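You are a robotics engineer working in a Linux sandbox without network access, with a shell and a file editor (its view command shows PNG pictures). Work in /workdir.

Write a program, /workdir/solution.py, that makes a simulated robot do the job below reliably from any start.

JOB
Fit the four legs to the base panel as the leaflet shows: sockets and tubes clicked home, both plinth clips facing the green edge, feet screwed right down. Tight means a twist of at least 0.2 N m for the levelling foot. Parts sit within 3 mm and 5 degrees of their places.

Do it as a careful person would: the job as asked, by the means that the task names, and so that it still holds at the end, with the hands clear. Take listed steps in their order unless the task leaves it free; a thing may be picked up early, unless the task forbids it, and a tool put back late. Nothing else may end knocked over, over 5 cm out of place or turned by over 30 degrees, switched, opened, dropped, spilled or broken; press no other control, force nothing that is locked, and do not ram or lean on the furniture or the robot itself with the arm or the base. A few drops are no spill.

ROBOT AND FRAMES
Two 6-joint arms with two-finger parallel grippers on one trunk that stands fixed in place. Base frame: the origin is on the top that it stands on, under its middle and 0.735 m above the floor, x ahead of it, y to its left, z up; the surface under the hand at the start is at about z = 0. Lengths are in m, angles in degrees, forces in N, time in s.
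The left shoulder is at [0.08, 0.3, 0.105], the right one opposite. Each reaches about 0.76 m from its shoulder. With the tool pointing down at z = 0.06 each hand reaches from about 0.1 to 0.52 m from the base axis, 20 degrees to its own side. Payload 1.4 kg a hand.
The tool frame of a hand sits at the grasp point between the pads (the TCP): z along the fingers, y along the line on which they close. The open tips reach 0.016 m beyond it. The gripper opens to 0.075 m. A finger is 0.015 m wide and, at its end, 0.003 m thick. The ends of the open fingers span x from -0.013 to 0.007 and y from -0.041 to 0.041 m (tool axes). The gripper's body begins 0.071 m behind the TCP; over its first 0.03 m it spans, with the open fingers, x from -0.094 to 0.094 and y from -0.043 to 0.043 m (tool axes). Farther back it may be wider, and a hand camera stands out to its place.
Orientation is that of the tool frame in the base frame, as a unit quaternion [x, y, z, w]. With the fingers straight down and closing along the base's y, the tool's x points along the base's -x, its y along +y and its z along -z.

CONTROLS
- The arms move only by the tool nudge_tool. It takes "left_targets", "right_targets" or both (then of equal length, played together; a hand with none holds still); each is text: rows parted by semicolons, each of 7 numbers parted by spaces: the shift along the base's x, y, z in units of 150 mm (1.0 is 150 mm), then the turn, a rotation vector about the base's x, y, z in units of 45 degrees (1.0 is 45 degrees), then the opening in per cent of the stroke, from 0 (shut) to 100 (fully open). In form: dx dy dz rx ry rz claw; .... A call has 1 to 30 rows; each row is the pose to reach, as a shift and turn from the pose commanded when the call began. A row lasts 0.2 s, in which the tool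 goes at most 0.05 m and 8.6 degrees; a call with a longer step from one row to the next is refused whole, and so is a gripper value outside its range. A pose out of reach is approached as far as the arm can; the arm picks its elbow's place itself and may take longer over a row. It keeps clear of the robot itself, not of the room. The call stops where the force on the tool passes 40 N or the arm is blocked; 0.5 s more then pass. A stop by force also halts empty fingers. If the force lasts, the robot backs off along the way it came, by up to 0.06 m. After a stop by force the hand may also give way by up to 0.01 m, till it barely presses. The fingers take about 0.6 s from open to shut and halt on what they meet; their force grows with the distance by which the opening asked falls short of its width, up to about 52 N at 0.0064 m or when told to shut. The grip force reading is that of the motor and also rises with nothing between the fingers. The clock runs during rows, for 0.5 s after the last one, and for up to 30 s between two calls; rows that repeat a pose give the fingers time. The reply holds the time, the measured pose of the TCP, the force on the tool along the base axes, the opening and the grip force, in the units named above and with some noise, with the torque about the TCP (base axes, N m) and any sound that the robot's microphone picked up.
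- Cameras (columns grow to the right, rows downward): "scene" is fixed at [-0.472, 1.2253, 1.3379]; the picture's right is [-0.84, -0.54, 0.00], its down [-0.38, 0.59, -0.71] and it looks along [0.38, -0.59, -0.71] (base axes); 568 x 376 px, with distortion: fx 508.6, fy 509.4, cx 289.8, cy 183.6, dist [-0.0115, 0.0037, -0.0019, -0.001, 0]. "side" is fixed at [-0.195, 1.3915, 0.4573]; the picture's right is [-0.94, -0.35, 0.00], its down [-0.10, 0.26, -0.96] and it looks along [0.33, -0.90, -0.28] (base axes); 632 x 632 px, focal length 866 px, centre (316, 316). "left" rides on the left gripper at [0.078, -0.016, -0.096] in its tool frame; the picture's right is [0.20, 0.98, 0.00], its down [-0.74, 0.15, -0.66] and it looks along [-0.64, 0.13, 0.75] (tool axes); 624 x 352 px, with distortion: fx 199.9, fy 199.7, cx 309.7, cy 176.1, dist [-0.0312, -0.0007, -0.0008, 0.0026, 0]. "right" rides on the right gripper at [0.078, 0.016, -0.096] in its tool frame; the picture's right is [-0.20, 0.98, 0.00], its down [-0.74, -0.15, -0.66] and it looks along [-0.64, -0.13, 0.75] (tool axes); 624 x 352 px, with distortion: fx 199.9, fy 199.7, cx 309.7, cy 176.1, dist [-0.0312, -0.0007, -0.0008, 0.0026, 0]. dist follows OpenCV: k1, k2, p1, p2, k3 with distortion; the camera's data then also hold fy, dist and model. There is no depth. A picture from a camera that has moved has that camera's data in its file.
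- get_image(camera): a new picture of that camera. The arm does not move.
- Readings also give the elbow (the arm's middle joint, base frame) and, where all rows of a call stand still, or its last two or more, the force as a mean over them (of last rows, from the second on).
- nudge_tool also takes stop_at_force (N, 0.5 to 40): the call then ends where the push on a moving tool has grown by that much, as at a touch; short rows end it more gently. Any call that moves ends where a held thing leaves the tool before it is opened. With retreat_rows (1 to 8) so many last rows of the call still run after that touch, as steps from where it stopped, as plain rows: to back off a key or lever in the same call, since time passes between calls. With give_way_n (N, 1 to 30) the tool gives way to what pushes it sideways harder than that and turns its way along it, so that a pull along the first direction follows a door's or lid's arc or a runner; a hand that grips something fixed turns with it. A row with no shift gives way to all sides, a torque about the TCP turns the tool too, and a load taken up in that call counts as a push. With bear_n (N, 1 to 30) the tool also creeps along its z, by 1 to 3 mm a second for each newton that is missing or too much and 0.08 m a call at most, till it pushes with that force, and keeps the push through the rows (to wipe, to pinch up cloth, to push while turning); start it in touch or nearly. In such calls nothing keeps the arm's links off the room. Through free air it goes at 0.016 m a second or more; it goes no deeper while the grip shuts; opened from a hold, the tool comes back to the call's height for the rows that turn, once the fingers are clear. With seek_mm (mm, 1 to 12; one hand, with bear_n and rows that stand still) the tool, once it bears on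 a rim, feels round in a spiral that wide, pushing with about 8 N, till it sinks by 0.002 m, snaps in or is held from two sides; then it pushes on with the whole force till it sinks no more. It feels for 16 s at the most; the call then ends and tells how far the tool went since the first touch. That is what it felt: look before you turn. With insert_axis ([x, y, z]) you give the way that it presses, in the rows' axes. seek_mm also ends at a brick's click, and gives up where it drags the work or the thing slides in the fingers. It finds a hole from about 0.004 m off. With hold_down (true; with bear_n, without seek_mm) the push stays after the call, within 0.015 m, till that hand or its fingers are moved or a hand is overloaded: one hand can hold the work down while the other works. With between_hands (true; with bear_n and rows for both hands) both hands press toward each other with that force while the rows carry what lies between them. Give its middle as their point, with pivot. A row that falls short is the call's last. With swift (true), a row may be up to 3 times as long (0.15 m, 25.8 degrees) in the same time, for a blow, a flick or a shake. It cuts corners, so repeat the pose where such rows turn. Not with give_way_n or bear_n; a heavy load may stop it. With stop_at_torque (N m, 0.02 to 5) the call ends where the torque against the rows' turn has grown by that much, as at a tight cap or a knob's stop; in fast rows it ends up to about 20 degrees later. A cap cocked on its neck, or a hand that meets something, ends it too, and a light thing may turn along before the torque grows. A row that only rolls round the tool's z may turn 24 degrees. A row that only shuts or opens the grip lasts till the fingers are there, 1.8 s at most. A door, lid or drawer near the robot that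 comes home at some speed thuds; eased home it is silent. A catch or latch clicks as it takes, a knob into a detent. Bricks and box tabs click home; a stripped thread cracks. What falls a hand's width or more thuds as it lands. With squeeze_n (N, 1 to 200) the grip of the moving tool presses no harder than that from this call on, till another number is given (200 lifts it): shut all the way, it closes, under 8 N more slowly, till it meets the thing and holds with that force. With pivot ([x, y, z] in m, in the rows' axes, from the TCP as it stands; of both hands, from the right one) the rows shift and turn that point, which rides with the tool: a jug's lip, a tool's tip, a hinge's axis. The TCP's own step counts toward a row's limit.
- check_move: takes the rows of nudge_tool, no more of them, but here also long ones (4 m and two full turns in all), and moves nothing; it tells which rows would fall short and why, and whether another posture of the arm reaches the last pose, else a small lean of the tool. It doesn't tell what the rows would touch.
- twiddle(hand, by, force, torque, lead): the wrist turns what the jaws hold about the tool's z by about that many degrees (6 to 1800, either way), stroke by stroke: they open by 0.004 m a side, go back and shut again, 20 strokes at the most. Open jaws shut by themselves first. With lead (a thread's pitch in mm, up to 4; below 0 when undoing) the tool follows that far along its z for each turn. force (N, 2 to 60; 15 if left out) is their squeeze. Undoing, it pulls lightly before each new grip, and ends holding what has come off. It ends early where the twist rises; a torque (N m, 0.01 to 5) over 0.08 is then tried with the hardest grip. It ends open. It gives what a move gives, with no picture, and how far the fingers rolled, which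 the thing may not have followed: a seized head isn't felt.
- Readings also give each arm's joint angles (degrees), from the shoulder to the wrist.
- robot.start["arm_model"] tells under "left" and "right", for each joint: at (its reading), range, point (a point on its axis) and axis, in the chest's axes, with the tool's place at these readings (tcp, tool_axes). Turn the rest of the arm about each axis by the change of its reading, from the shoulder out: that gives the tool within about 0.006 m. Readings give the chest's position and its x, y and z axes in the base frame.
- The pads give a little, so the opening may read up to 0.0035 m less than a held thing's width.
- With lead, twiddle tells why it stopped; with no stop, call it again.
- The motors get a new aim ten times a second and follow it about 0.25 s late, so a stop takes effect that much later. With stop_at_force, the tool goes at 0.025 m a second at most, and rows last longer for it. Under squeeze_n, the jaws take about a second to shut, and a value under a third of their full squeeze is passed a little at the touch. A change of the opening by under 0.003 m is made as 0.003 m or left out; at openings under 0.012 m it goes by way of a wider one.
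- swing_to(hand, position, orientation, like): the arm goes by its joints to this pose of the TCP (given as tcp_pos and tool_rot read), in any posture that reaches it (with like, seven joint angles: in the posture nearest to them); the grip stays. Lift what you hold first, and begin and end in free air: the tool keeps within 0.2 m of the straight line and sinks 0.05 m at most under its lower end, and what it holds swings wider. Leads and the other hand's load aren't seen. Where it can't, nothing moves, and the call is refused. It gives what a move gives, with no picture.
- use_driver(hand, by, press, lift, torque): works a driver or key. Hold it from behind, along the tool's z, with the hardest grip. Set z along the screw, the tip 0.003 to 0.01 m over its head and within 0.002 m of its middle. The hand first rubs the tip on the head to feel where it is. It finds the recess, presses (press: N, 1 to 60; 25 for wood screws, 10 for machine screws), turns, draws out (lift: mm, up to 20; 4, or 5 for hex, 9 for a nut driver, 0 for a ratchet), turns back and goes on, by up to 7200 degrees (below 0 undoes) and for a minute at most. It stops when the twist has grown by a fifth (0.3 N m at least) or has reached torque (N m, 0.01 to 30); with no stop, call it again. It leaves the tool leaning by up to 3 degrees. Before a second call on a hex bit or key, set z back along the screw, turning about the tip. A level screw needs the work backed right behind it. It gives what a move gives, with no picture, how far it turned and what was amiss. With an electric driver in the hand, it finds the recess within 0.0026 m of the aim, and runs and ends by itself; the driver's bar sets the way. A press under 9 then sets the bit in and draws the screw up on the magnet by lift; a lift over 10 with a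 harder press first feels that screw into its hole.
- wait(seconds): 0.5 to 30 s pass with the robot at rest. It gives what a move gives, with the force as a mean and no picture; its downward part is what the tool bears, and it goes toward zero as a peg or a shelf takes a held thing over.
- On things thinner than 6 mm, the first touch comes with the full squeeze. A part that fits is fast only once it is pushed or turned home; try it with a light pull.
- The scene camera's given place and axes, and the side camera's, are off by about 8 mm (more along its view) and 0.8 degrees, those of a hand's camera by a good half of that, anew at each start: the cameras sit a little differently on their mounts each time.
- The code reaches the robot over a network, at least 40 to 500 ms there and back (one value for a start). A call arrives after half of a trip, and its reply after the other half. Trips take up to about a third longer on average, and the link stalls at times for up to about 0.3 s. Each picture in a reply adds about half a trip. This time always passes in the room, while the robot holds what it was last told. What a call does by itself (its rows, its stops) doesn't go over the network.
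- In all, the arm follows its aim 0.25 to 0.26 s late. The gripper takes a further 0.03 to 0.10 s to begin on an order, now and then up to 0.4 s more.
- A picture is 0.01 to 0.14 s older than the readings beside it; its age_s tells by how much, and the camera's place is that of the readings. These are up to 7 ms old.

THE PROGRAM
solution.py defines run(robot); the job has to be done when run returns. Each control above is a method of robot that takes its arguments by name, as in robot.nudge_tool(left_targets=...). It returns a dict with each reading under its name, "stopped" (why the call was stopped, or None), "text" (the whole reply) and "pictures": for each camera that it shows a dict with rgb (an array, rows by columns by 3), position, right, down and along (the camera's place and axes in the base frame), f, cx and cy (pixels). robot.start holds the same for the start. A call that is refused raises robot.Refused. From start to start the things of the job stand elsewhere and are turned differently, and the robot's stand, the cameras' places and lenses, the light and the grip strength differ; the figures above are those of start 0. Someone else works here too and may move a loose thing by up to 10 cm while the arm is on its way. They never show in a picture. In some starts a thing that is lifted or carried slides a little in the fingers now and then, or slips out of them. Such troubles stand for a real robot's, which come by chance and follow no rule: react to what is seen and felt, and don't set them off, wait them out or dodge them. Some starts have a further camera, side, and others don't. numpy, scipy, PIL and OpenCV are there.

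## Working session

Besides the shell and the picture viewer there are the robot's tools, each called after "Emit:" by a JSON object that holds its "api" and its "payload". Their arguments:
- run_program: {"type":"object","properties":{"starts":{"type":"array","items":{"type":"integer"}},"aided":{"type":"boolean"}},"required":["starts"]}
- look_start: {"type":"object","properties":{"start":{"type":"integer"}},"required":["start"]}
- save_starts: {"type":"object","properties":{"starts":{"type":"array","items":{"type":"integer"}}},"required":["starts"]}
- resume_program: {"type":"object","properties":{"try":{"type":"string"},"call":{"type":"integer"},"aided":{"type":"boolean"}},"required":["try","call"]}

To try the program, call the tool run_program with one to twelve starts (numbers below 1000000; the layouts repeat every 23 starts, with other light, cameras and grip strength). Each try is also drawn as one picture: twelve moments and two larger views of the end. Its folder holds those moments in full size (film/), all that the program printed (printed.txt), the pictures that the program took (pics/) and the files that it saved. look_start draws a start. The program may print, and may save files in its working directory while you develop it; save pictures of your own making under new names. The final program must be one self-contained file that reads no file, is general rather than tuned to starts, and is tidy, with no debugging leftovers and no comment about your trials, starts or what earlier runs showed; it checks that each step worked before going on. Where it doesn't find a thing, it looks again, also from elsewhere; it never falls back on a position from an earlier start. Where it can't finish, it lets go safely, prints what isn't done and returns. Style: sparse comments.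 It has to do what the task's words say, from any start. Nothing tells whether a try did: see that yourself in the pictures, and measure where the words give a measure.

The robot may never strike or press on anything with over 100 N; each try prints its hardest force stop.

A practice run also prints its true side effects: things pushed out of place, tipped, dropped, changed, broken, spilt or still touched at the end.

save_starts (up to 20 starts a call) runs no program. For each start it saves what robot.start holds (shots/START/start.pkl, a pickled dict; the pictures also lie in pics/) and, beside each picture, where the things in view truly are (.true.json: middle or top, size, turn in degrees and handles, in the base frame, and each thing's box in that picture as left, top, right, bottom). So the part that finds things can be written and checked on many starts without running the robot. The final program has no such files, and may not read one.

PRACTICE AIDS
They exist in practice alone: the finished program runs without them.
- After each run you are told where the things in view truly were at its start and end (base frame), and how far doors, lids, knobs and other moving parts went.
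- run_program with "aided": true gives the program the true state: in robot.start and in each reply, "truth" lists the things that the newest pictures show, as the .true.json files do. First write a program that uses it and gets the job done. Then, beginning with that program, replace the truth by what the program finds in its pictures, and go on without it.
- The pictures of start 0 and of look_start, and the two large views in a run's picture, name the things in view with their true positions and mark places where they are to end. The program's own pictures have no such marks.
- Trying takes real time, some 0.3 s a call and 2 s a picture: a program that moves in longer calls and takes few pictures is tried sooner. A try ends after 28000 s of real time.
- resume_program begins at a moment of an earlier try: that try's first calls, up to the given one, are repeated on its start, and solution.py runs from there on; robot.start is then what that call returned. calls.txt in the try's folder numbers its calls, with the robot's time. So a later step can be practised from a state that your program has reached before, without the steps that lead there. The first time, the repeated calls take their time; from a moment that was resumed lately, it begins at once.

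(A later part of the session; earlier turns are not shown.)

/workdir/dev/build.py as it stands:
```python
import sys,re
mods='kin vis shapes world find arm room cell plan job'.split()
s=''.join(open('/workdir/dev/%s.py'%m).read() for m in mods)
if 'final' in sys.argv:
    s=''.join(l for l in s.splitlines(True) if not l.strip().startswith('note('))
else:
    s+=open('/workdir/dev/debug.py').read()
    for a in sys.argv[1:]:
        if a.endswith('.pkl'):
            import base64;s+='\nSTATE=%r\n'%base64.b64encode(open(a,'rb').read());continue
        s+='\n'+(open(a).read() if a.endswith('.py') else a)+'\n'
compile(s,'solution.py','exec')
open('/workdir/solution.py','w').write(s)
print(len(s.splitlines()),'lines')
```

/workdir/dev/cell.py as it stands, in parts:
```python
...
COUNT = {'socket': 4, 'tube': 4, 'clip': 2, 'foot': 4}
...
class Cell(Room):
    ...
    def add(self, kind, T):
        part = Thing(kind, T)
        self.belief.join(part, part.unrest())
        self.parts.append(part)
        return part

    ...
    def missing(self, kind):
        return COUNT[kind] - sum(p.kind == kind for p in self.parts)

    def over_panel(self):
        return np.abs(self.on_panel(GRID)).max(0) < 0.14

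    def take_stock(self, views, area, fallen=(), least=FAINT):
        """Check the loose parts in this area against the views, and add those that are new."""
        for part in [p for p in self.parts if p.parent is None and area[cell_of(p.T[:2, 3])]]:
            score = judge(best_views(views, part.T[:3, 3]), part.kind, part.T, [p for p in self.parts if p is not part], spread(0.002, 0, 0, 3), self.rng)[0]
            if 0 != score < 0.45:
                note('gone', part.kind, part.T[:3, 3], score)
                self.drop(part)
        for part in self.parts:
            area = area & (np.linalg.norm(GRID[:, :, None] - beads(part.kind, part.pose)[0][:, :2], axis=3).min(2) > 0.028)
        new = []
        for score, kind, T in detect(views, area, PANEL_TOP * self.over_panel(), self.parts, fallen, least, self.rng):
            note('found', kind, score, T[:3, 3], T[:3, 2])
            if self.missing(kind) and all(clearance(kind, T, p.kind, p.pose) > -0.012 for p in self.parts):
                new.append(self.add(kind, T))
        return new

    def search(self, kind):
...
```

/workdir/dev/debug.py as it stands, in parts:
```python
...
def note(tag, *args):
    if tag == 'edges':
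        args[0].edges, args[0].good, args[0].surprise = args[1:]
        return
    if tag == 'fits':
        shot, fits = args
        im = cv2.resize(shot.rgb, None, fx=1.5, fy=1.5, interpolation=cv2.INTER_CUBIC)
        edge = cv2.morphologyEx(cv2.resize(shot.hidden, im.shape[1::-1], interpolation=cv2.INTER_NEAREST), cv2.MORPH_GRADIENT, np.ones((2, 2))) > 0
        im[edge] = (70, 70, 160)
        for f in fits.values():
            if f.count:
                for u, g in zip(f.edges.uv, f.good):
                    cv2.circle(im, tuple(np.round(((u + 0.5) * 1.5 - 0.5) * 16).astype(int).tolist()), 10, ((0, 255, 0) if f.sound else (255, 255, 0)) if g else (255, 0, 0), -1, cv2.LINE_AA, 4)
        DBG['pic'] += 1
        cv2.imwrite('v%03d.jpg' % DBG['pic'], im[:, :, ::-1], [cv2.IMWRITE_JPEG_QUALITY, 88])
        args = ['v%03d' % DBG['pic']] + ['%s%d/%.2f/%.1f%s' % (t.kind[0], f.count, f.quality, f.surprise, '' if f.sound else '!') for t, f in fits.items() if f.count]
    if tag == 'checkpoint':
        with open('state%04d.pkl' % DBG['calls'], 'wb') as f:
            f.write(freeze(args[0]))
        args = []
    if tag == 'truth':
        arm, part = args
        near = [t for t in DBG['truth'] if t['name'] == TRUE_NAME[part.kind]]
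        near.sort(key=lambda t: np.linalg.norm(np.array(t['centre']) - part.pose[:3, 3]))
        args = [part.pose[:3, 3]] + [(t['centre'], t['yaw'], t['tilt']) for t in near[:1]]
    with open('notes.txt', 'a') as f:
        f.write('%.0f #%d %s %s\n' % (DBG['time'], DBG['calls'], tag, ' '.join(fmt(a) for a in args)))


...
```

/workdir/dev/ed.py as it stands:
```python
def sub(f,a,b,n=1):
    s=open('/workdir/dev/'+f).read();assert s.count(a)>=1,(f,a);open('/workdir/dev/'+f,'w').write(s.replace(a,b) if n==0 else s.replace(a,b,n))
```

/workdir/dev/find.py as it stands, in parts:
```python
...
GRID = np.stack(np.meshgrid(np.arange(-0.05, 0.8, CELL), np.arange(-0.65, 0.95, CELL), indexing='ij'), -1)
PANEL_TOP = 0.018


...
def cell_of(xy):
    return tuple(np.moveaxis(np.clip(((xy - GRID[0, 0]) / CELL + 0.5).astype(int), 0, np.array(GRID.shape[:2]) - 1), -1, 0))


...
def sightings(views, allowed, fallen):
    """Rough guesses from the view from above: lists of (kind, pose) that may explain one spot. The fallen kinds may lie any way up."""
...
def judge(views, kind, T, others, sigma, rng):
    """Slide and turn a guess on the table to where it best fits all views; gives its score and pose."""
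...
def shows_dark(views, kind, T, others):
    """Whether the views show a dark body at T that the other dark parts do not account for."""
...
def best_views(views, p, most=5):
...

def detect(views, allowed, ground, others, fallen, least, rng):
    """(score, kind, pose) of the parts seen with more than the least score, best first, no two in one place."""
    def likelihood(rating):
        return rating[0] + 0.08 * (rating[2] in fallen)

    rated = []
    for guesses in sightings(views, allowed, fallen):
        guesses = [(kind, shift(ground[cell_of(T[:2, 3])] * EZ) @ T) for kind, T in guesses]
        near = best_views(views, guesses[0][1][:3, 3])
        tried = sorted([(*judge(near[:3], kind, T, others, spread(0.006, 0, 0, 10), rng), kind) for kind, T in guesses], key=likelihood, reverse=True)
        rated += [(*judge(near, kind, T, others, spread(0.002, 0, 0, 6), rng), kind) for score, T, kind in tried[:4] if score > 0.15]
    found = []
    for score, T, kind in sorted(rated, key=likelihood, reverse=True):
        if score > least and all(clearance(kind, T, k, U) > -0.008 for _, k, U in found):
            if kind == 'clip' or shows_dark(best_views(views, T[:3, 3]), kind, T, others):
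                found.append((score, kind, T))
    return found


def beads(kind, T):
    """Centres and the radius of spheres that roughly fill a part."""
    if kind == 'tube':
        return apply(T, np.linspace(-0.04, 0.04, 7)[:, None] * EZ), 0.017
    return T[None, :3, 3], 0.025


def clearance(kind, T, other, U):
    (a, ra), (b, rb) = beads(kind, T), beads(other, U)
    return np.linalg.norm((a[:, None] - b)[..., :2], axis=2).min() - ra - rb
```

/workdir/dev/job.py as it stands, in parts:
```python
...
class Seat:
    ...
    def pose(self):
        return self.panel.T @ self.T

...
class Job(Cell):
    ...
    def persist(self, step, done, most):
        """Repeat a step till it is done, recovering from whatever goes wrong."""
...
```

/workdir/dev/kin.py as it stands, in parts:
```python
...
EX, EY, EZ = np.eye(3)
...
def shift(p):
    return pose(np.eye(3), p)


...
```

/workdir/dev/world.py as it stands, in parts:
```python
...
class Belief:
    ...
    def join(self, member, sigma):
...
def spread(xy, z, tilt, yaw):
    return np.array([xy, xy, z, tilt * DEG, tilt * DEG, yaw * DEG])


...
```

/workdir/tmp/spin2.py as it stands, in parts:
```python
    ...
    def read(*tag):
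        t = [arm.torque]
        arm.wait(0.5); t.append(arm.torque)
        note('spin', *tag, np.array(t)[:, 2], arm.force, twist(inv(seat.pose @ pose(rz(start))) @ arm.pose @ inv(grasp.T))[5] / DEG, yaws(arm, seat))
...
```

```bash
cd /workdir/dev; R=../runs; sed -n 262,292p $R/029_start115/notes.txt | grep -v " fits\|  align" | cut -c1-220; echo ------; sed -n 375,410p $R/029_start121/notes.txt | grep -v " fits\|  align"| cut -c1-220; echo -----; sed -n 195,215p $R/029_start114/notes.txt | grep -v " fits\|  align"| cut -c1-220;  echo -----; sed -n 238,256p $R/029_start121/notes.txt | grep -v " fits\|  align"| cut -c1-220
```

```text
428 #282 in hand 0.033 [-0.3 -0.4 -0.7 -2.2 0.3 2.9] True
430 #285 in hand 0.033 [-0.3 -0.4 -0.7 -2.2 0.3 3.0] True
432 #286 hover [0.1 -0.1 33.0 0.3 0.9]
435 #288 sunk [0.4 0.8 27.5 0.0 0.4] [-0.6 -0.32 0.75]
437 #289 tried [-0.5 1.3 2.6 0.1 -1.4] [2.0 3.8 0.2]
439 #290 push 3 [-0.1 0.2 -1.5 0.5 -0.5] [0.2 2.9 4.6] 0.033
442 #291 push 12 [1.1 0.4 -4.7 -0.0 -0.5] [0.6 1.1 10.7] 0.033
444 #292 push 17 [2.3 0.2 -6.7 -0.2 -0.5] [0.8 1.9 16.4] 0.033
446 #293 said ['stopped in row 4 (right hand): the arm was blocked; the commanded pose is now the measured one']
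446 #293 TROUBLE the right arm stopped in row 4 (right hand): the arm was blocked; the commanded pose is now the measured one
456 #302 travel right [-95.0 -15.0 100.0 80.0 -0.0 -0.0] 2
468 #304 travel left [-39.0 27.7 73.9 59.1 14.7 35.2] 2
477 #308 plate 2 False 51.52 12 4.023e-18 [-0.0 -0.0 1.5 0.0 0.0]
477 #308 truth [0.45 0.079 0.078]
477 #308 travel left [-41.0 43.4 50.1 58.4 -8.5 -19.2] 1
482 #312 plate 2 False 79.32 12.07 5.193e-18 [-0.0 0.0 1.5 -0.0 -0.0]
------
620 #384 in hand 0.033 [0.1 0.1 -0.8 2.9 1.1 0.9] True
625 #387 hover [1.1 -0.1 31.1 1.1 -1.4]
628 #389 sunk [1.3 0.3 26.6 0.8 -1.7] [-0.76 -0.59 0.71]
630 #390 tried [0.6 -1.5 25.1 1.0 -0.0] [0.12 -0.23 0.73]
635 #394 in hand 0.033 [0.2 0.1 -0.8 2.8 1.1 0.9] True
641 #399 in hand 0.033 [0.2 0.1 -0.9 2.7 1.1 0.8] True
641 #399 hover [-2.1 -0.4 33.2 -0.1 -0.2]
645 #401 sunk [-0.9 -0.1 25.9 -0.8 -0.6] [-1.1 -0.7 0.1]
646 #402 tried [0.4 -0.4 22.0 -0.0 -0.0] [0.55 0.63 0.8]
649 #403 push 3 [0.6 0.3 3.5 -0.3 -0.4] [1.4 1.7 1.7] 0.033
652 #404 push 12 [2.0 2.8 -3.5 -0.9 -0.8] [0.2 0.0 11.4] 0.033
654 #405 said ['stopped in row 4 (right hand): the arm was blocked; the commanded pose is now the measured one']
654 #405 TROUBLE the right arm stopped in row 4 (right hand): the arm was blocked; the commanded pose is now the measured one
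663 #412 left True [-0.537 -0.666 -0.669 0.186 0.341] -110.3
663 #412 truth [0.446 0.078 0.076]
663 #412 reach left tube [0.446 0.077 0.076] tilt 15
665 #413 travel right [-95.0 -15.0 100.0 80.0 -0.0 -0.0] 2
675 #416 travel left [-30.4 39.5 39.3 83.4 -1.0 0.8] 1
694 #426 gripped 0.0319 [0.7 -0.5 0.2 -1.0 0.8 0.4]
-----
292 #200 push 17 [0.6 -0.8 2.4 -0.1 -0.1] [0.5 -0.3 18.4] 0.0417
294 #201 said ['heard: snap']
294 #201 push 22 [1.1 -0.9 -2.2 -0.1 -0.1] [-0.5 -0.4 20.8] 0.0417
300 #206 left True [-0.036 0.066 -0.086 -0.181 -0.083] 130.8
300 #206 truth [0.278 -0.022 0.028]
300 #206 checkpoint 
300 #206 choose [[1048.0]]
300 #206 shove 5.086 right [0.134 0.254 0.034] [0.152 0.321 0.034]
300 #206 travel left [95.0 -15.0 100.0 80.0 0.0 0.0] 1
315 #208 travel right [71.3 37.5 75.2 34.5 -21.9 76.2] 1
332 #214 TROUBLE the right arm fell short
340 #220 travel right [-95.0 -15.0 100.0 80.0 -0.0 -0.0] 1
350 #222 travel left [44.8 -1.4 101.0 81.9 36.6 -32.6] 1
355 #226 travel left [-8.7 -17.5 120.9 76.7 36.2 -42.1] 1
359 #229 travel left [23.5 -24.9 112.6 82.2 -13.2 104.1] 1
-----
394 #240 push 17 [1.2 1.8 -0.2 -0.2 -0.2] [0.5 0.8 18.2] 0.0408
396 #241 said ['heard: snap']
396 #241 push 22 [0.7 3.0 -4.2 -0.2 -0.4] [-0.5 0.2 19.7] 0.0408
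405 #247 left True [0.09 -0.07 0.053 0.074 0.151] -49.83
405 #247 truth [0.266 0.077 0.028]
405 #247 checkpoint 
405 #247 choose [[32.8]]
405 #247 reach left socket [0.143 0.326 0.022] tilt 0
405 #247 travel right [-95.0 -15.0 100.0 80.0 -0.0 -0.0] 1
416 #249 travel left [29.9 -33.9 135.4 76.8 -2.3 -27.8] 1
422 #253 TROUBLE the left arm fell short
428 #257 choose [[39.3]]
428 #257 reach left socket [0.143 0.326 0.022] tilt -15
433 #259 travel left [38.1 -18.3 131.6 78.9 2.9 -19.2] 2
```

```bash
cd /workdir/dev; R=../runs; sed -n 185,275p $R/029_start123/notes.txt | grep -v "  align" | cut -c1-200; echo -----;  sed -n 472,505p $R/029_start113/notes.txt | cut -c1-200
```

```text
258 #184 tried [-0.4 0.5 4.9 -0.5 -0.1] [0.7 -0.6 9.9]
259 #185 push 3 [-0.2 0.7 5.2 -0.3 -0.0] [0.6 -0.4 7.5] 0.0408
260 #186 push 12 [0.6 0.6 3.0 -0.2 -0.3] [0.9 -0.1 15.3] 0.0408
262 #187 push 17 [1.0 0.6 2.6 -0.2 -0.3] [0.3 -0.2 18.0] 0.0408
263 #188 push 22 [0.964 0.416 -0.134 -0.25 -0.379] [0.2 -0.1 22.0] 0.0408
265 #189 said ['heard: snap']
265 #189 push 27 [1.4 0.5 -3.0 -0.3 -0.3] [-0.9 0.7 22.9] 0.0408
272 #195 fits v053 p159/1.00/1.5 s59/1.00/0.3 t74/0.76/0.4 f57/0.96/1.7 s95/1.00/0.9
272 #195 left True [-0.19 0.227 -0.036 -0.122 -0.118] 139.5
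272 #195 truth [0.264 0.078 0.028]
272 #195 checkpoint 
272 #195 choose [[0.059]]
272 #195 reach left socket [0.408 0.596 0.028] tilt 10
272 #195 travel left [40.7 43.5 48.7 73.6 -2.2 -4.1] 1
279 #198 fits v054 c146/0.70/1.4 s95/0.27/1.0!
279 #198 TROUBLE the socket has moved
282 #200 travel left [61.0 29.8 67.8 50.3 33.3 -77.3] 1
288 #204 fits v055
288 #204 travel left [63.2 19.0 77.0 54.7 17.8 -105.7] 1
292 #208 fits v056
292 #208 found socket 0.9337 [0.404 0.596 0.022] [0.0 0.0 -1.0]
292 #208 fits v057 s54/0.98/0.9
292 #208 fits v058 s52/1.00/1.0
292 #208 choose [[15.2]]
292 #208 reach left socket [0.403 0.595 0.022] tilt -135
299 #209 travel left [29.3 17.5 99.7 29.7 -37.0 -44.2] 1
306 #213 fits v059 t49/1.00/2.5 c14/0.64/1.3! t38/0.87/1.6 s125/0.26/1.7!
306 #213 TROUBLE the socket has moved
308 #215 travel left [57.4 28.0 56.1 76.3 13.6 -95.7] 1
314 #219 fits v060 p49/1.00/2.2
314 #219 travel left [60.8 31.6 65.2 61.5 36.4 -61.6] 1
319 #223 fits v061
319 #223 travel left [62.1 20.2 88.0 56.9 40.2 -97.6] 1
324 #227 fits v062 p197/0.99/1.7
324 #227 found socket 0.9314 [0.404 0.596 0.022] [0.0 -0.0 -1.0]
324 #227 fits v063 s49/1.00/0.4
324 #227 fits v064 s55/1.00/1.2
324 #227 fits v065 s56/1.00/1.4
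324 #227 choose [[18.2]]
324 #227 reach left socket [0.404 0.596 0.022] tilt 150
324 #227 travel left [58.4 40.3 68.1 69.9 28.9 -82.1] 1
335 #231 fits v066 p60/1.00/0.6 c90/0.78/2.5 t104/0.77/0.7 f31/0.84/1.2 s81/0.72/2.1
340 #236 fits v067 c64/0.69/2.1 t121/0.76/2.2 f27/0.93/0.4 s81/0.28/2.8!
340 #236 fits v068 s81/0.65/4.5!
343 #238 gripped 0.056 [-0.2 0.0 0.2 0.4 1.7 0.1]
346 #241 fits v069 p44/0.98/0.6 c95/0.76/1.7 t114/0.70/2.6 f37/0.84/1.0 s55/0.82/4.2
346 #241 in hand 0.056 [1.5 0.3 -3.8 3.4 -2.4 -5.5] True
346 #241 deliver 1 1000
346 #241 put down 36.17 [0.354 0.163 0.045] [-0.0 -0.965 -0.264]
346 #241 travel left [-10.4 6.3 112.3 50.9 41.6 77.4] 2
357 #246 fits v070 p71/0.87/3.2 s65/0.71/2.5 s80/0.90/1.4 s56/0.79/1.2 s54/0.91/0.8
357 #246 in hand 0.056 [1.9 0.3 -4.0 1.8 -2.3 -2.9] True
367 #254 fits v071 p75/0.92/2.1 s77/1.00/3.9 s78/0.91/1.1 s62/0.89/0.5 f27/0.85/1.8 s87/0.95/4.6
367 #254 choose [[12.4]]
367 #254 reach right socket [0.34 0.164 0.044] tilt -60
367 #254 travel left [95.0 -15.0 100.0 80.0 0.0 0.0] 1
379 #256 travel right [49.1 29.4 81.3 30.1 -31.4 -31.2] 1
390 #261 fits v072 p106/0.91/1.9 s54/0.37/2.5! s62/0.21/1.7! s74/0.92/3.0 s103/0.52/3.3!
390 #261 TROUBLE the socket has moved
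393 #263 travel right [-95.0 -15.0 100.0 80.0 -0.0 -0.0] 1
401 #265 travel left [3.0 -14.4 113.0 49.3 16.8 -104.7] 1
407 #269 fits v073 p182/1.00/1.8
407 #269 travel left [22.0 -18.1 117.5 69.9 38.3 -90.7] 1
411 #273 fits v074 p205/1.00/2.0
411 #273 travel left [-2.0 -22.2 112.7 47.1 17.3 -97.1] 1
416 #277 fits v075 p233/1.00/1.9
416 #277 found socket 0.7338 [0.341 0.16 0.04] [0.039 -0.46 0.887]
416 #277 fits v076 s62/0.27/1.3!
416 #277 fits v077 s61/0.44/0.8!
416 #277 fits v078 s53/0.26/0.4!
416 #277 choose [[0.827]]
416 #277 reach left socket [0.341 0.16 0.04] tilt 20
420 #278 travel left [-37.5 19.8 86.1 75.4 -5.6 50.1] 1
428 #282 fits v079 p108/1.00/3.0 s75/0.99/2.4 s37/0.97/0.9 s12/1.00/0.8! f22/1.00/1.0 s100/0.32/1.1!
428 #282 TROUBLE the socket has moved
431 #284 travel left [-66.5 -23.3 112.5 75.9 -30.4 104.7] 1
437 #288 fits v080 p194/0.99/1.1
437 #288 travel left [-31.9 23.1 58.1 83.4 -18.4 76.9] 1
442 #292 fits v081 p183/1.00/2.2
442 #292 travel left [-16.7 6.5 83.9 73.6 19.5 -54.3] 1
450 #296 fits v082 p217/1.00/1.3
450 #296 fits v083
450 #296 fits v084
450 #296 fits v085
450 #296 travel left [-4.0 -21.5 119.5 53.7 33.1 -79.3] 1
456 #300 fits v086 p163/1.00/0.9
-----
822 #497 checkpoint 
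822 #497 choose [[1.0]]
822 #497 reach left clip [0.38 0.617 0.009] tilt 15
822 #497 travel right [-95.0 -15.0 100.0 80.0 -0.0 -0.0] 1
832 #499 travel left [45.5 41.4 57.9 78.2 15.7 79.9] 1
839 #503 fits v114 p86/0.99/1.1 s13/0.92/1.9! t31/0.71/2.9 s37/0.81/0.8 c145/0.79/2.2
842 #504   align [-2.2 0.5 4.3 0.1 -0.1 0.0] [-0.4 1.6 0.0 -0.4 0.3 -0.4]
843 #505   align [-1.0 0.9 -2.0 0.1 0.4 0.0] [-0.14 0.571 0.134 -0.227 0.639 -0.24]
844 #506   align [-0.3 0.4 -1.1 0.1 0.4 0.1] [-0.1 0.5 -1.1 -0.2 0.2 -0.6]
845 #507   align [-0.3 0.3 -1.0 0.1 0.4 0.1] [-0.1 0.5 -1.4 0.9 0.2 0.6]
847 #508   align [0.4 -1.3 1.1 0.4 0.5 0.1] [-0.1 0.5 -1.0 0.3 0.1 -0.8]
848 #509   align [-1.0 1.4 -2.1 0.0 0.4 0.2] [-0.109 0.506 0.188 0.744 0.145 -0.137]
849 #510   align [-0.7 1.2 -2.0 0.0 0.4 0.2] [-0.1 0.5 -1.4 0.3 0.2 -0.1]
851 #511   align [0.17 -0.231 0.009 0.217 0.439 0.108] [-0.1 0.5 -1.3 0.2 0.2 -0.1]
852 #513 fits v115 p54/0.94/1.0 t36/0.83/1.6 s36/0.78/1.1 c139/0.06/0.8!
852 #513 fits v116 c139/0.11/1.8!
852 #513   align [0.004 -0.029 -0.159 0.145 0.325 0.114] [-0.1 0.5 -1.3 0.3 0.2 -0.1]
856 #515 gripped 0 [-0.9 1.2 -0.5 -0.8 -1.4 -0.3]
856 #515 TROUBLE the fingers missed the clip
862 #519 travel left [28.8 40.8 45.5 77.2 -17.9 91.6] 1
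867 #523 fits v117 p46/1.00/0.4
867 #523 travel left [41.3 23.1 66.8 77.0 -18.6 78.4] 1
871 #526 fits v118 p73/1.00/1.1
871 #526 travel left [13.0 16.8 82.2 75.2 -36.9 106.8] 1
877 #530 fits v119
877 #530 found clip 0.7679 [0.42 0.577 0.009] [0.0 0.0 1.0]
877 #530 fits v120 c129/0.76/0.5
877 #530 fits v121 c69/0.94/0.9
877 #530 fits v122 c129/0.79/0.9
877 #530 choose [[0.542]]
877 #530 reach left clip [0.419 0.577 0.009] tilt 15
881 #531 travel left [38.6 41.4 58.2 75.8 15.3 71.3] 1
887 #535 fits v123 p75/0.99/1.0 f46/1.00/2.8 t32/0.78/1.4 s40/0.88/1.1 c148/0.83/2.2
890 #536   align [-1.5 0.3 3.8 0.1 -0.1 0.0] [-0.2 1.6 0.0 -0.3 0.3 -0.4]
```

```bash
cd /workdir/dev; R=../runs; grep -n "found\|gone\|choose\|reach\|put down\|TROUBLE\|shove\|checkpoint" $R/029_start123/notes.txt | cut -c1-170 | head -90; ls $R/029_start123/*.jpg | wc -l; ls $R/029_start123/pics 2>/dev/null | wc -l
```

```text
31:92 #58 found socket 0.9682 [0.194 -0.064 0.028] [0.0 0.0 1.0]
32:92 #58 found socket 0.9654 [0.285 -0.05 0.028] [0.0 0.0 1.0]
33:92 #58 found tube 0.9494 [0.224 -0.183 0.054] [0.0 0.0 1.0]
34:92 #58 found tube 0.9447 [0.368 -0.197 0.017] [-0.51 -0.86 0.0]
35:92 #58 found foot 0.9435 [0.425 -0.057 0.021] [0.0 0.0 1.0]
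36:92 #58 found foot 0.9351 [0.467 -0.249 0.021] [0.0 0.0 1.0]
37:92 #58 found foot 0.9156 [0.451 0.395 0.021] [0.0 0.0 1.0]
38:92 #58 found tube 0.912 [0.355 0.458 0.017] [0.005 -1.0 0.0]
39:92 #58 found socket 0.886 [0.408 0.596 0.028] [0.0 0.0 1.0]
40:92 #58 found socket 0.8681 [0.254 0.356 0.028] [0.0 0.0 1.0]
41:92 #58 found tube 0.8664 [0.168 0.569 0.017] [-0.222 0.975 0.0]
42:92 #58 found socket 0.8337 [0.118 0.392 0.022] [-0.456 0.073 0.887]
43:92 #58 found clip 0.7593 [0.562 -0.145 0.009] [0.0 0.0 1.0]
44:92 #58 found clip 0.7381 [0.503 0.512 0.009] [0.0 0.0 1.0]
45:92 #58 found socket 0.5957 [0.227 -0.402 0.022] [0.324 -0.329 0.887]
60:92 #58 checkpoint 
61:92 #58 choose [[0.076 0.076 0.082 0.082] [0.058 0.059 0.064 0.064] [0.057 0.057 0.063 0.063] [0.052 0.053 0.058 0.058]]
62:92 #58 reach left socket [0.253 0.355 0.028] tilt 10
104:160 #105 checkpoint 
105:160 #105 choose [[0.06 0.06 0.066] [0.058 0.058 0.064] [0.054 0.054 0.059]]
106:160 #105 reach left socket [0.285 -0.049 0.028] tilt 10
160:226 #159 checkpoint 
161:226 #159 choose [[0.058 0.064] [0.052 0.058]]
162:226 #159 reach left socket [0.193 -0.064 0.028] tilt 10
195:272 #195 checkpoint 
196:272 #195 choose [[0.059]]
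197:272 #195 reach left socket [0.408 0.596 0.028] tilt 10
200:279 #198 TROUBLE the socket has moved
205:292 #208 found socket 0.9337 [0.404 0.596 0.022] [0.0 0.0 -1.0]
208:292 #208 choose [[15.2]]
209:292 #208 reach left socket [0.403 0.595 0.022] tilt -135
212:306 #213 TROUBLE the socket has moved
219:324 #227 found socket 0.9314 [0.404 0.596 0.022] [0.0 -0.0 -1.0]
223:324 #227 choose [[18.2]]
224:324 #227 reach left socket [0.404 0.596 0.022] tilt 150
237:346 #241 put down 36.17 [0.354 0.163 0.045] [-0.0 -0.965 -0.264]
243:367 #254 choose [[12.4]]
244:367 #254 reach right socket [0.34 0.164 0.044] tilt -60
248:390 #261 TROUBLE the socket has moved
256:416 #277 found socket 0.7338 [0.341 0.16 0.04] [0.039 -0.46 0.887]
260:416 #277 choose [[0.827]]
261:416 #277 reach left socket [0.341 0.16 0.04] tilt 20
264:428 #282 TROUBLE the socket has moved
282:470 #311 found socket 0.9303 [0.116 0.391 0.022] [-0.436 0.153 0.887]
283:470 #311 found socket 0.7484 [0.34 0.162 0.044] [0.124 -0.957 -0.264]
288:470 #311 choose [[7.8]]
289:470 #311 reach left socket [0.116 0.391 0.022] tilt -15
330:531 #353 checkpoint 
331:531 #353 choose [[1.1 4.9 3.5 7.0] [0.7 17.1 3.4 5.8] [0.7 5.4 2.6 5.4] [0.7 16.1 2.6 7.1]]
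332:531 #353 reach right tube [0.369 -0.197 0.017] tilt -45
336:545 #359 TROUBLE the tube has moved
343:563 #372 found tube 0.903 [0.418 -0.226 0.017] [-0.168 -0.986 0.0]
347:563 #372 choose [[1.1 3.5 7.0 37.8] [0.7 3.4 5.8 39.1] [0.7 2.6 5.4 37.0] [0.7 2.6 7.1 38.0]]
348:563 #372 reach right tube [0.419 -0.226 0.017] tilt 60
376:613 #406 TROUBLE the fingers do not get round the tube
377:620 #411 choose [[1.1 3.5 7.0 40.4] [0.7 3.4 5.8 41.3] [0.7 2.6 5.4 39.4] [0.7 2.6 7.1 40.2]]
378:620 #411 reach left tube [0.224 -0.183 0.054] tilt 30
422:693 #461 checkpoint 
423:693 #461 choose [[3.3 5.8 41.7] [2.6 5.4 39.4] [2.6 7.0 40.3]]
424:693 #461 reach left tube [0.168 0.568 0.017] tilt 70
471:764 #511 checkpoint 
472:764 #511 choose [[2.6 39.4] [2.6 40.3]]
473:764 #511 reach right tube [0.419 -0.228 0.017] tilt 70
508:836 #554 reach left tube [0.265 0.078 0.078] tilt 15
527:872 #575 checkpoint 
528:872 #575 choose [[2.6]]
529:872 #575 reach left tube [0.356 0.459 0.017] tilt 60
565:927 #614 reach left tube [0.265 0.249 0.076] tilt 15
582:958 #635 checkpoint 
583:958 #635 choose [[13.7 0.9] [48.0 3.6]]
584:958 #635 reach right clip [0.564 -0.144 0.009] tilt 30
603:993 #657 put down 12.55 [0.23 -0.17 0.009] [0.0 0.0 1.0]
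609:1012 #670 choose [[0.3 0.9] [3.5 3.6]]
610:1012 #670 reach left clip [0.226 -0.172 0.009] tilt 15
656:1080 #719 checkpoint 
657:1080 #719 choose [[0.718]]
658:1080 #719 reach left clip [0.505 0.514 0.009] tilt 15
704:1141 #768 checkpoint 
734:1221 #820 found foot 0.9259 [0.34 0.158 0.043] [-0.114 0.958 0.264]
749:1221 #820 choose [[0.1 0.3 0.1 8.1] [0.1 0.8 0.1 9.8] [0.3 0.5 0.3 8.5] [0.1 6.6 0.1 8.4]]
750:1221 #820 reach left foot [0.341 0.158 0.043] tilt -30
785:1291 #862 reach left foot [0.265 0.079 0.13] tilt 20
843:1490 #951 reach left foot [0.265 0.079 0.122] tilt 10
227
0
```

```bash
cd /workdir/dev && export OMP_NUM_THREADS=1 OPENBLAS_NUM_THREADS=1 && python3 - <<'E'
from ed import sub
old=open('find.py').read()
a=old.index('def detect('); b=old.index('def beads(')
new='''def rate_spots(views, allowed, ground, others, fallen, least, rng):
    """For each spot where something is seen with more than the least score, its likely explanations (score, kind, pose), best first."""
    rated = []
    for guesses in sightings(views, allowed, fallen):
        guesses = [(kind, shift(ground[cell_of(T[:2, 3])] * EZ) @ T) for kind, T in guesses]
        near = best_views(views, guesses[0][1][:3, 3])
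        tried = [(*judge(near[:3], kind, T, others, spread(0.006, 0, 0, 10), rng), kind) for kind, T in guesses]
        tried.sort(key=lambda rating: -rating[0] - CLOSE * (rating[2] in fallen))
        for i, (score, T, kind) in enumerate(tried):
            if score > 0.15 and (i < 4 or all(kind != earlier for *_, earlier in tried[:i])):
                rated.append((*judge(near, kind, T, others, spread(0.002, 0, 0, 6), rng), kind))
    spots = []
    for score, T, kind in sorted(rated, key=lambda rating: -rating[0]):
        spot = next((s for s in spots if clearance(kind, T, *s[0][1:]) < -0.008), [])
        if score > max([least] + [best - CLOSE for best, *_ in spot]) and (kind == 'clip' or shows_dark(best_views(views, T[:3, 3]), kind, T, others)):
            spots += [] if spot else [spot]
            spot.append((score, kind, T))
    return spots


def allot(spots, wanted, others, least):
    """One explanation for each spot, at most, such that they best fill the list of wanted kinds."""
    spots = [[r for r in spot if all(clearance(*r[1:], o.kind, o.pose) > -0.012 for o in others)] for spot in spots]
    options = [[next((r for r in spot if r[1] == kind), None) for kind in wanted] for spot in spots]
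    gains = np.reshape([(r[0] - least + 0.03 * (r[2][2, 2] > -0.5)) ** 2 if r else 0 for row in options for r in row], (len(spots), len(wanted)))
    return [options[i][j] for i, j in zip(*linear_sum_assignment(gains, maximize=True)) if options[i][j]]


'''
open('find.py','w').write(old[:a]+new+old[b:])
sub('find.py',"PANEL_TOP = 0.018\n","PANEL_TOP, CLOSE = 0.018, 0.08\n")
sub('cell.py',"""        new = []
        for score, kind, T in detect(views, area, PANEL_TOP * self.over_panel(), self.parts, fallen, least, self.rng):
            note('found', kind, score, T[:3, 3], T[:3, 2])
            if self.missing(kind) and all(clearance(kind, T, p.kind, p.pose) > -0.012 for p in self.parts):
                new.append(self.add(kind, T))
        return new
""","""        spots = rate_spots(views, area, PANEL_TOP * self.over_panel(), self.parts, fallen, least, self.rng)
        found = allot(spots, [kind for kind in COUNT for _ in range(self.missing(kind))], self.parts, least)
        note('spots', spots, found)
        return [self.add(kind, T) for _, kind, T in found]
""")
sub('debug.py',"    if tag == 'fits':\n","""    if tag == 'spots':
        for spot in args[0]:
            took = [r for r in spot if any(r is f for f in args[1])]
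            r = (took or spot)[0]
            note('found' if took else 'spare', r[1], r[0], r[2][:3, 3], r[2][:3, 2], ' '.join('%s%.2f' % (k[0], s) for s, k, _ in spot))
        return
    if tag == 'fits':
""")
E
cat > hook_survey.py <<'E'
def _work(self):
    self.persist(self.survey, lambda: self.floor == 0, 6)
    note('checkpoint', self)
    print(' '.join('%s(%.2f,%.2f)' % (p.kind[0], *p.pose[:2, 3]) for p in self.parts))
Job.work = _work
E
python3 build.py hook_survey.py; head -3 find.py | cat -A | head -3; tail -3 shapes.py | cut -c1-80
```

```text
2236 lines
$
$
CELL = 0.0025$
          'socket': Shape([(0.007, -0.022, -0.010), (0.029, -0.010, -0.0055), (0
          'tube': Shape([(0.017, -0.0535, 0.02), (0.0151, 0.02, 0.0535)]),
          'foot': Shape([(0.0205, -0.021, 0.009), (0.0287, 0.009, 0.021)])}
```

Emit:
{"api": "run_program", "payload": {"starts": [123,121,114], "aided": false}}

```text
start 123: the program ran to its end; ended at 91 s after 57 calls; force stops 0; side effects: none; picture: runs/031_start123/film.png
truly, at the start (base frame, m): plinth clip middle [0.507, 0.518, 0.009], turned -117.0 degrees; plinth clip middle [0.579, -0.142, 0.009], turned 76.0 degrees; leg socket middle [0.125, 0.391, 0.022], turned 81.0 degrees; leg tube middle [0.177, 0.568, 0.017], turned 103.0 degrees; levelling foot middle [0.46, 0.397, 0.021], turned 152.0 degrees; leg socket middle [0.205, -0.062, 0.028], turned -80.0 degrees; leg tube middle [0.234, -0.181, 0.054], turned -103.0 degrees; levelling foot middle [0.478, -0.246, 0.021], turned 71.0 degrees; leg socket middle [0.263, 0.356, 0.028], turned -104.0 degrees; leg tube middle [0.365, 0.459, 0.017], turned -90.0 degrees; levelling foot middle [0.413, 0.596, 0.021], turned -5.0 degrees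; leg socket middle [0.295, -0.047, 0.028], turned -80.0 degrees; leg tube middle [0.379, -0.194, 0.017], turned -121.0 degrees; levelling foot middle [0.435, -0.054, 0.021], turned 131.0 degrees; face plate middle [0.44, -0.375, 0.022], turned -90.0 degrees; plate rest middle [0.36, -0.375, 0.009], turned -90.0 degrees
truly, at the end (base frame, m): plinth clip middle [0.507, 0.518, 0.009], turned -117.0 degrees; plinth clip middle [0.579, -0.142, 0.009], turned 76.0 degrees; leg socket middle [0.125, 0.391, 0.022], turned 81.0 degrees; leg tube middle [0.177, 0.568, 0.017], turned 103.0 degrees; levelling foot middle [0.46, 0.397, 0.021], turned 152.0 degrees; leg socket middle [0.205, -0.062, 0.028], turned -80.0 degrees; leg tube middle [0.234, -0.181, 0.054], turned -103.0 degrees; levelling foot middle [0.478, -0.246, 0.021], turned 71.0 degrees; leg socket middle [0.263, 0.356, 0.028], turned -104.0 degrees; leg tube middle [0.365, 0.459, 0.017], turned -90.0 degrees; levelling foot middle [0.413, 0.596, 0.021], turned -5.0 degrees; leg socket middle [0.295, -0.047, 0.028], turned -80.0 degrees; leg tube middle [0.379, -0.194, 0.017], turned -121.0 degrees; levelling foot middle [0.435, -0.054, 0.021], turned 131.0 degrees; socket block middle [0.218, 0.367, 0.009], turned -104.0 degrees; grid yoke middle [0.235, -0.375, 0.022], turned -90.0 degrees
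s(0.19,-0.06) s(0.28,-0.05) t(0.22,-0.18) f(0.42,-0.06) t(0.37,-0.20) f(0.47,-0.25) f(0.45,0.40) t(0.36,0.46) s(0.25,0.36) t(0.17,0.57) f(0.41,0.60) s(0.12,0.39) c(0.51,0.51) c(0.56,-0.14)
Not done: the whole job

start 121: the program ran to its end; ended at 114 s after 62 calls; force stops 0; side effects: none; picture: runs/031_start121/film.png
truly, at the start (base frame, m): plinth clip middle [0.476, 0.587, 0.009], turned 143.0 degrees; plinth clip middle [0.544, -0.154, 0.009], turned -67.0 degrees; leg socket middle [0.152, 0.328, 0.022], turned -82.0 degrees; leg tube middle [0.168, 0.534, 0.017], turned 82.0 degrees; levelling foot middle [0.449, 0.41, 0.021], turned 113.0 degrees; leg socket middle [0.154, -0.06, 0.022], turned 81.0 degrees; leg tube middle [0.246, -0.2, 0.017], turned 13.0 degrees; levelling foot middle [0.455, -0.066, 0.021], turned 68.0 degrees; leg socket middle [0.349, 0.377, 0.028], turned -91.0 degrees; leg tube middle [0.295, 0.565, 0.017], turned 139.0 degrees; levelling foot middle [0.595, 0.516, 0.021], turned 168.0 degrees; leg socket middle [0.317, -0.04, 0.028], turned -83.0 degrees; leg tube middle [0.361, -0.173, 0.017], turned 129.0 degrees; levelling foot middle [0.453, -0.245, 0.021], turned 177.0 degrees; face plate middle [0.44, -0.375, 0.022], turned -90.0 degrees; plate rest middle [0.36, -0.375, 0.009], turned -90.0 degrees
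truly, at the end (base frame, m): plinth clip middle [0.476, 0.587, 0.009], turned 143.0 degrees; plinth clip middle [0.544, -0.154, 0.009], turned -67.0 degrees; leg socket middle [0.152, 0.328, 0.022], turned -82.0 degrees; leg tube middle [0.168, 0.534, 0.017], turned 82.0 degrees; levelling foot middle [0.449, 0.41, 0.021], turned 113.0 degrees; leg socket middle [0.154, -0.06, 0.022], turned 81.0 degrees; leg tube middle [0.246, -0.2, 0.017], turned 13.0 degrees; levelling foot middle [0.455, -0.066, 0.021], turned 68.0 degrees; leg socket middle [0.349, 0.377, 0.028], turned -91.0 degrees; leg tube middle [0.295, 0.565, 0.017], turned 139.0 degrees; levelling foot middle [0.595, 0.516, 0.021], turned 168.0 degrees; leg socket middle [0.317, -0.04, 0.028], turned -83.0 degrees; leg tube middle [0.361, -0.173, 0.017], turned 129.0 degrees; levelling foot middle [0.453, -0.245, 0.021], turned 177.0 degrees; grid yoke middle [0.235, -0.375, 0.022], turned -90.0 degrees; long green tile middle [0.14, 0.754, 0.009], turned 0.0 degrees
s(0.34,0.38) t(0.29,0.56) s(0.31,-0.04) f(0.44,0.41) t(0.35,-0.18) f(0.45,-0.07) f(0.59,0.52) t(0.24,-0.20) s(0.14,0.33) f(0.45,-0.25) s(0.15,-0.06) t(0.16,0.53) c(0.46,0.58) c(0.54,-0.15)
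Not done: the whole job

start 114: the program ran to its end; ended at 102 s after 63 calls; force stops 0; side effects: none; picture: runs/031_start114/film.png
truly, at the start (base frame, m): plinth clip middle [0.525, 0.4, 0.009], turned -89.0 degrees; plinth clip middle [0.558, -0.257, 0.009], turned -39.0 degrees; leg socket middle [0.144, 0.332, 0.022], turned -81.0 degrees; leg tube middle [0.265, 0.397, 0.017], turned -56.0 degrees; levelling foot middle [0.469, 0.308, 0.021], turned 101.0 degrees; leg socket middle [0.114, 0.015, 0.022], turned -99.0 degrees; leg tube middle [0.187, -0.241, 0.017], turned -114.0 degrees; levelling foot middle [0.408, -0.239, 0.021], turned -113.0 degrees; leg socket middle [0.274, 0.255, 0.028], turned -112.0 degrees; leg tube middle [0.394, 0.374, 0.017], turned 171.0 degrees; levelling foot middle [0.177, 0.457, 0.021], turned 157.0 degrees; leg socket middle [0.438, -0.133, 0.022], turned -87.0 degrees; leg tube middle [0.287, -0.291, 0.017], turned -127.0 degrees; levelling foot middle [0.462, -0.346, 0.021], turned -53.0 degrees; socket block middle [0.231, 0.272, 0.009], turned -112.0 degrees; socket block middle [0.336, -0.142, 0.009], turned -87.0 degrees
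truly, at the end (base frame, m): plinth clip middle [0.525, 0.4, 0.009], turned -89.0 degrees; plinth clip middle [0.558, -0.257, 0.009], turned -39.0 degrees; leg socket middle [0.144, 0.332, 0.022], turned -81.0 degrees; leg tube middle [0.265, 0.397, 0.017], turned -56.0 degrees; levelling foot middle [0.469, 0.308, 0.021], turned 101.0 degrees; leg socket middle [0.114, 0.015, 0.022], turned -99.0 degrees; leg tube middle [0.187, -0.241, 0.017], turned -114.0 degrees; levelling foot middle [0.408, -0.239, 0.021], turned -113.0 degrees; leg socket middle [0.274, 0.255, 0.028], turned -112.0 degrees; leg tube middle [0.394, 0.374, 0.017], turned 171.0 degrees; levelling foot middle [0.177, 0.457, 0.021], turned 157.0 degrees; leg socket middle [0.438, -0.133, 0.022], turned -87.0 degrees; leg tube middle [0.287, -0.291, 0.017], turned -127.0 degrees; levelling foot middle [0.462, -0.346, 0.021], turned -53.0 degrees; long green tile middle [0.14, 0.654, 0.009], turned 0.0 degrees; grid yoke middle [0.235, -0.475, 0.022], turned -90.0 degrees
s(0.12,0.01) f(0.41,-0.24) s(0.28,0.25) f(0.48,0.31) t(0.29,-0.29) t(0.40,0.37) t(0.27,0.40) t(0.19,-0.24) s(0.44,-0.14) f(0.18,0.46) s(0.15,0.33) f(0.47,-0.35) c(0.54,0.40) c(0.57,-0.26)
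Not done: the whole job
```

```bash
cd /workdir/dev; R=../runs; grep -h "found\|spare" $R/031_start123/notes.txt $R/031_start114/notes.txt | cut -c1-150; cat replay3.py; cat t69.py | head -40
```

```text
91 #57 found socket 0.966 [0.194 -0.064 0.028] [0.0 0.0 1.0] s0.97
91 #57 found socket 0.9645 [0.285 -0.05 0.028] [0.0 0.0 1.0] s0.96
91 #57 found tube 0.9464 [0.223 -0.183 0.054] [0.0 0.0 1.0] t0.95
91 #57 found foot 0.9449 [0.424 -0.057 0.021] [0.0 0.0 1.0] f0.94
91 #57 found tube 0.9378 [0.368 -0.197 0.017] [-0.513 -0.859 0.0] t0.94 t0.87
91 #57 found foot 0.9264 [0.467 -0.249 0.021] [0.0 0.0 1.0] f0.93
91 #57 found foot 0.916 [0.451 0.396 0.021] [0.0 0.0 1.0] f0.92
91 #57 found tube 0.9138 [0.356 0.458 0.017] [0.006 -1.0 0.0] t0.91 t0.85
91 #57 found socket 0.8996 [0.255 0.356 0.028] [0.0 0.0 1.0] s0.90
91 #57 found tube 0.8871 [0.169 0.569 0.017] [-0.22 0.975 0.0] t0.89
91 #57 found foot 0.8822 [0.405 0.595 0.021] [0.0 0.0 1.0] f0.88 s0.88 s0.87 s0.86
91 #57 found socket 0.8338 [0.118 0.392 0.022] [-0.455 0.076 0.887] s0.83 s0.81
91 #57 found clip 0.7341 [0.503 0.512 0.009] [0.0 0.0 1.0] c0.73
91 #57 found clip 0.7288 [0.56 -0.144 0.009] [0.0 0.0 1.0] c0.73
102 #63 found socket 0.9607 [0.119 0.014 0.022] [0.0 0.0 1.0] s0.96 s0.89
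102 #63 found foot 0.947 [0.412 -0.241 0.021] [0.0 0.0 1.0] f0.95
102 #63 found socket 0.9443 [0.281 0.254 0.028] [0.0 0.0 1.0] s0.94
102 #63 found foot 0.9422 [0.476 0.306 0.021] [0.0 0.0 1.0] f0.94
102 #63 found tube 0.9359 [0.292 -0.293 0.017] [-0.599 -0.801 0.0] t0.94 t0.88
102 #63 found tube 0.933 [0.402 0.372 0.017] [-0.989 0.15 0.0] t0.93 t0.88
102 #63 found tube 0.9285 [0.272 0.396 0.017] [0.556 -0.831 0.0] t0.93 t0.85
102 #63 found tube 0.9132 [0.19 -0.243 0.017] [-0.414 -0.91 0.0] t0.91
102 #63 found socket 0.908 [0.441 -0.136 0.022] [0.454 -0.083 0.887] s0.91 s0.86
102 #63 found foot 0.8902 [0.185 0.457 0.021] [0.0 0.0 1.0] f0.89
102 #63 found socket 0.8386 [0.15 0.331 0.022] [-0.443 0.131 0.887] s0.84 s0.82
102 #63 found foot 0.8339 [0.465 -0.349 0.021] [0.0 0.0 1.0] f0.83
102 #63 found clip 0.79 [0.539 0.397 0.009] [0.0 0.0 1.0] c0.79
102 #63 found clip 0.7504 [0.563 -0.256 0.009] [0.0 0.0 1.0] c0.75
# replay3.py run : in-hand sequences
src=open('/workdir/dev/replay2.py').read().split('out=[]')[0];exec(src)
out=[];old=G['JOB'].check_hold;inv=G['inv']
def ch(self,arm):
    part=arm.held;A=G['adjoint'](inv(arm.pose@G['shift'](part.T[:3,3])))@(part.jacobian()-arm.jacobian(camera=True))
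    rec=dict(T0=part.T.copy(),S0=A@self.belief.P@A.T,mount0=arm.mount)
    old(self,arm);s=arm.shot
    tr=[r for c,nm,k,r in reps[:R.i] if r.get('truth')][-1:]
    rec.update(call=R.i,T=part.T.copy(),hand=arm.pose,mount=arm.mount,truth=tr and tr[0]['truth'],
       pic=dict(rgb=s.rgb,f=s.f[0],fy=s.f[1],cx=s.c[0],cy=s.c[1],dist=s.dist),hidden=s.hidden,others=[(o.kind,o.pose) for o in self.parts if o is not part])
    if out: out[-1]['steps'].append(rec);out[-1].update(kind=part.kind,tilt=arm.grasp.tilt,grasp=arm.grasp.T,name=arm.hand)
G['JOB'].check_hold=ch
def note(tag,*a):
    if tag=='gripped': out.append(dict(run=run,call=R.i,steps=[],events=[]))
    if tag in('hover','sunk','tried','push'):
        arm=next(x for x in job.arms if x.held)
        out[-1]['events'].append(dict(tag=tag,call=R.i,hand=arm.pose,seat=job.seat.pose,T=arm.held.T.copy(),mount=arm.mount,force=arm.force,n=len(out[-1]['steps'])))
G['note']=note
for n,e in list(zip(cps,cps[1:]))[0:8]:
    R=Robot(n,e)
    job=G['thaw'](open(D+'state%04d.pkl'%n,'rb').read(),R)
    G['Job']=lambda r: job
    try: G['_run'](R)
    except SystemExit: pass
    except AssertionError as x: print(run,n,'diverged',x)
pickle.dump([o for o in out if o['steps']],open('/workdir/tmp/tips/%s.pkl'%run,'wb'))
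src=open('/workdir/dev/replay2.py').read().split('out=[]')[0];exec(src)
np.set_printoptions(precision=3,suppress=True,linewidth=200)
def note(tag,*a):
    if tag=='TROUBLE' and R.i>510:
        arm=job.arms[0];print(arm.hand,arm.q/G['DEG'],arm.aim/G['DEG'])
        T,at=arm.frames(arm.q[None]);P=G['link_balls'](at)[0];print(P);print(at[0],T[0,:3,3])
        for p in job.parts:
            if p is not arm.held:
                d=p.shape.distance(G['apply'](G['inv'](p.pose),P))
                if d.min()<0.08: print(p.kind,p.pose[:3,3],d)
        print('leaflet',G['LEAFLET'].distance(G['apply'](G['inv'](job.panel.T@G['LEAFLET_ON_PANEL']),P)))
        print('elbow',G['elbow_room']('left',arm.q[None]),G['elbow_room']('left',arm.aim[None]), 'other',arm.other.q/G['DEG'])
        U,j=arm.other.frames(arm.other.q);print(G['link_balls'](j))
        raise SystemExit
G['note']=note
R=Robot(410,530);job=G['thaw'](open(D+'state0410.pkl','rb').read(),R);G['Job']=lambda r: job
G['_run'](R)
```

```bash
cd /workdir/dev; export OMP_NUM_THREADS=1 OPENBLAS_NUM_THREADS=1; cat replay2.py | head -40
```

```text
# replay2.py run : dumps the views that locate used
import sys,pickle,json,os,glob,re,numpy as np,cv2,time
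run=sys.argv[1];a,b=run.split('_');D='/workdir/runs/%03d_start%s/'%(int(a),b)
G={'__name__':'sol'};exec(compile(open(D+'solution.py').read(),'sol','exec'),G)
reps=[]
with open(D+'replies.pkl','rb') as f:
    while True:
        try: reps.append(pickle.load(f))
        except EOFError: break
by={}
for p in sorted(glob.glob(D+'pics/*.json')):
    j=json.load(open(p))
    if 'position' in j: by[(p.rsplit('_',1)[1][:-5],tuple(j['position']),j.get('age_s'))]=p[:-5]+'.png'
L=open(D+'notes.txt').read().split('\n')
cps=[int(l.split()[1][1:]) for l in L if ' checkpoint' in l];pl=[int(l.split()[1][1:]) for l in L if ' plate ' in l]
class Refused(Exception): pass
class Robot:
    Refused=Refused
    def __init__(s,n,end): s.i=n;s.end=end;s.start=pickle.load(open('/workdir/shots/0/start.pkl','rb'))
    def __getattr__(s,name):
        def call(**kw):
            if s.i>=min(len(reps),s.end): raise SystemExit
            c,nm,k,r=reps[s.i];s.i+=1
            assert nm==name,(c,nm,name)
            if name=='get_image':
                for cam,p in r['pictures'].items():
                    p['rgb']=cv2.imread(by[(cam,tuple(p['position']),p.get('age_s'))])[:,:,::-1].copy()
            return r
        return call
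out=[]
old=G['evidence'];last=[None]
def ev(shot,back,shape,T,others):
    if shot is not last[0]:
        last[0]=shot;seat=sys._getframe(2).f_locals.get('seat') or sys._getframe(1).f_locals.get('seat');part=seat.part;arm=shot.arm
        if part.kind=='clip':
            tr=[t for t in (reps[R.i-1][3].get('truth') or []) if t['name']=='plinth clip' and np.linalg.norm(np.array(t['centre'])[:2]-seat.pose[:2,3])<0.03]
            A=G['adjoint'](G['inv'](seat.pose))@(job.panel.jacobian()-arm.jacobian(camera=True))
            out.append(dict(run=run,call=R.i,hole=seat.hole,pic=dict(rgb=shot.rgb,f=shot.f[0],fy=shot.f[1],cx=shot.c[0],cy=shot.c[1],dist=shot.dist),hidden=shot.hidden,C=G['inv'](back),seat=seat.pose,
              others=[(o.kind,o.pose) for o in others],truth=tr[:1],S=A@job.belief.P@A.T,hand=arm.hand))
    return old(shot,back,shape,T,others)
```

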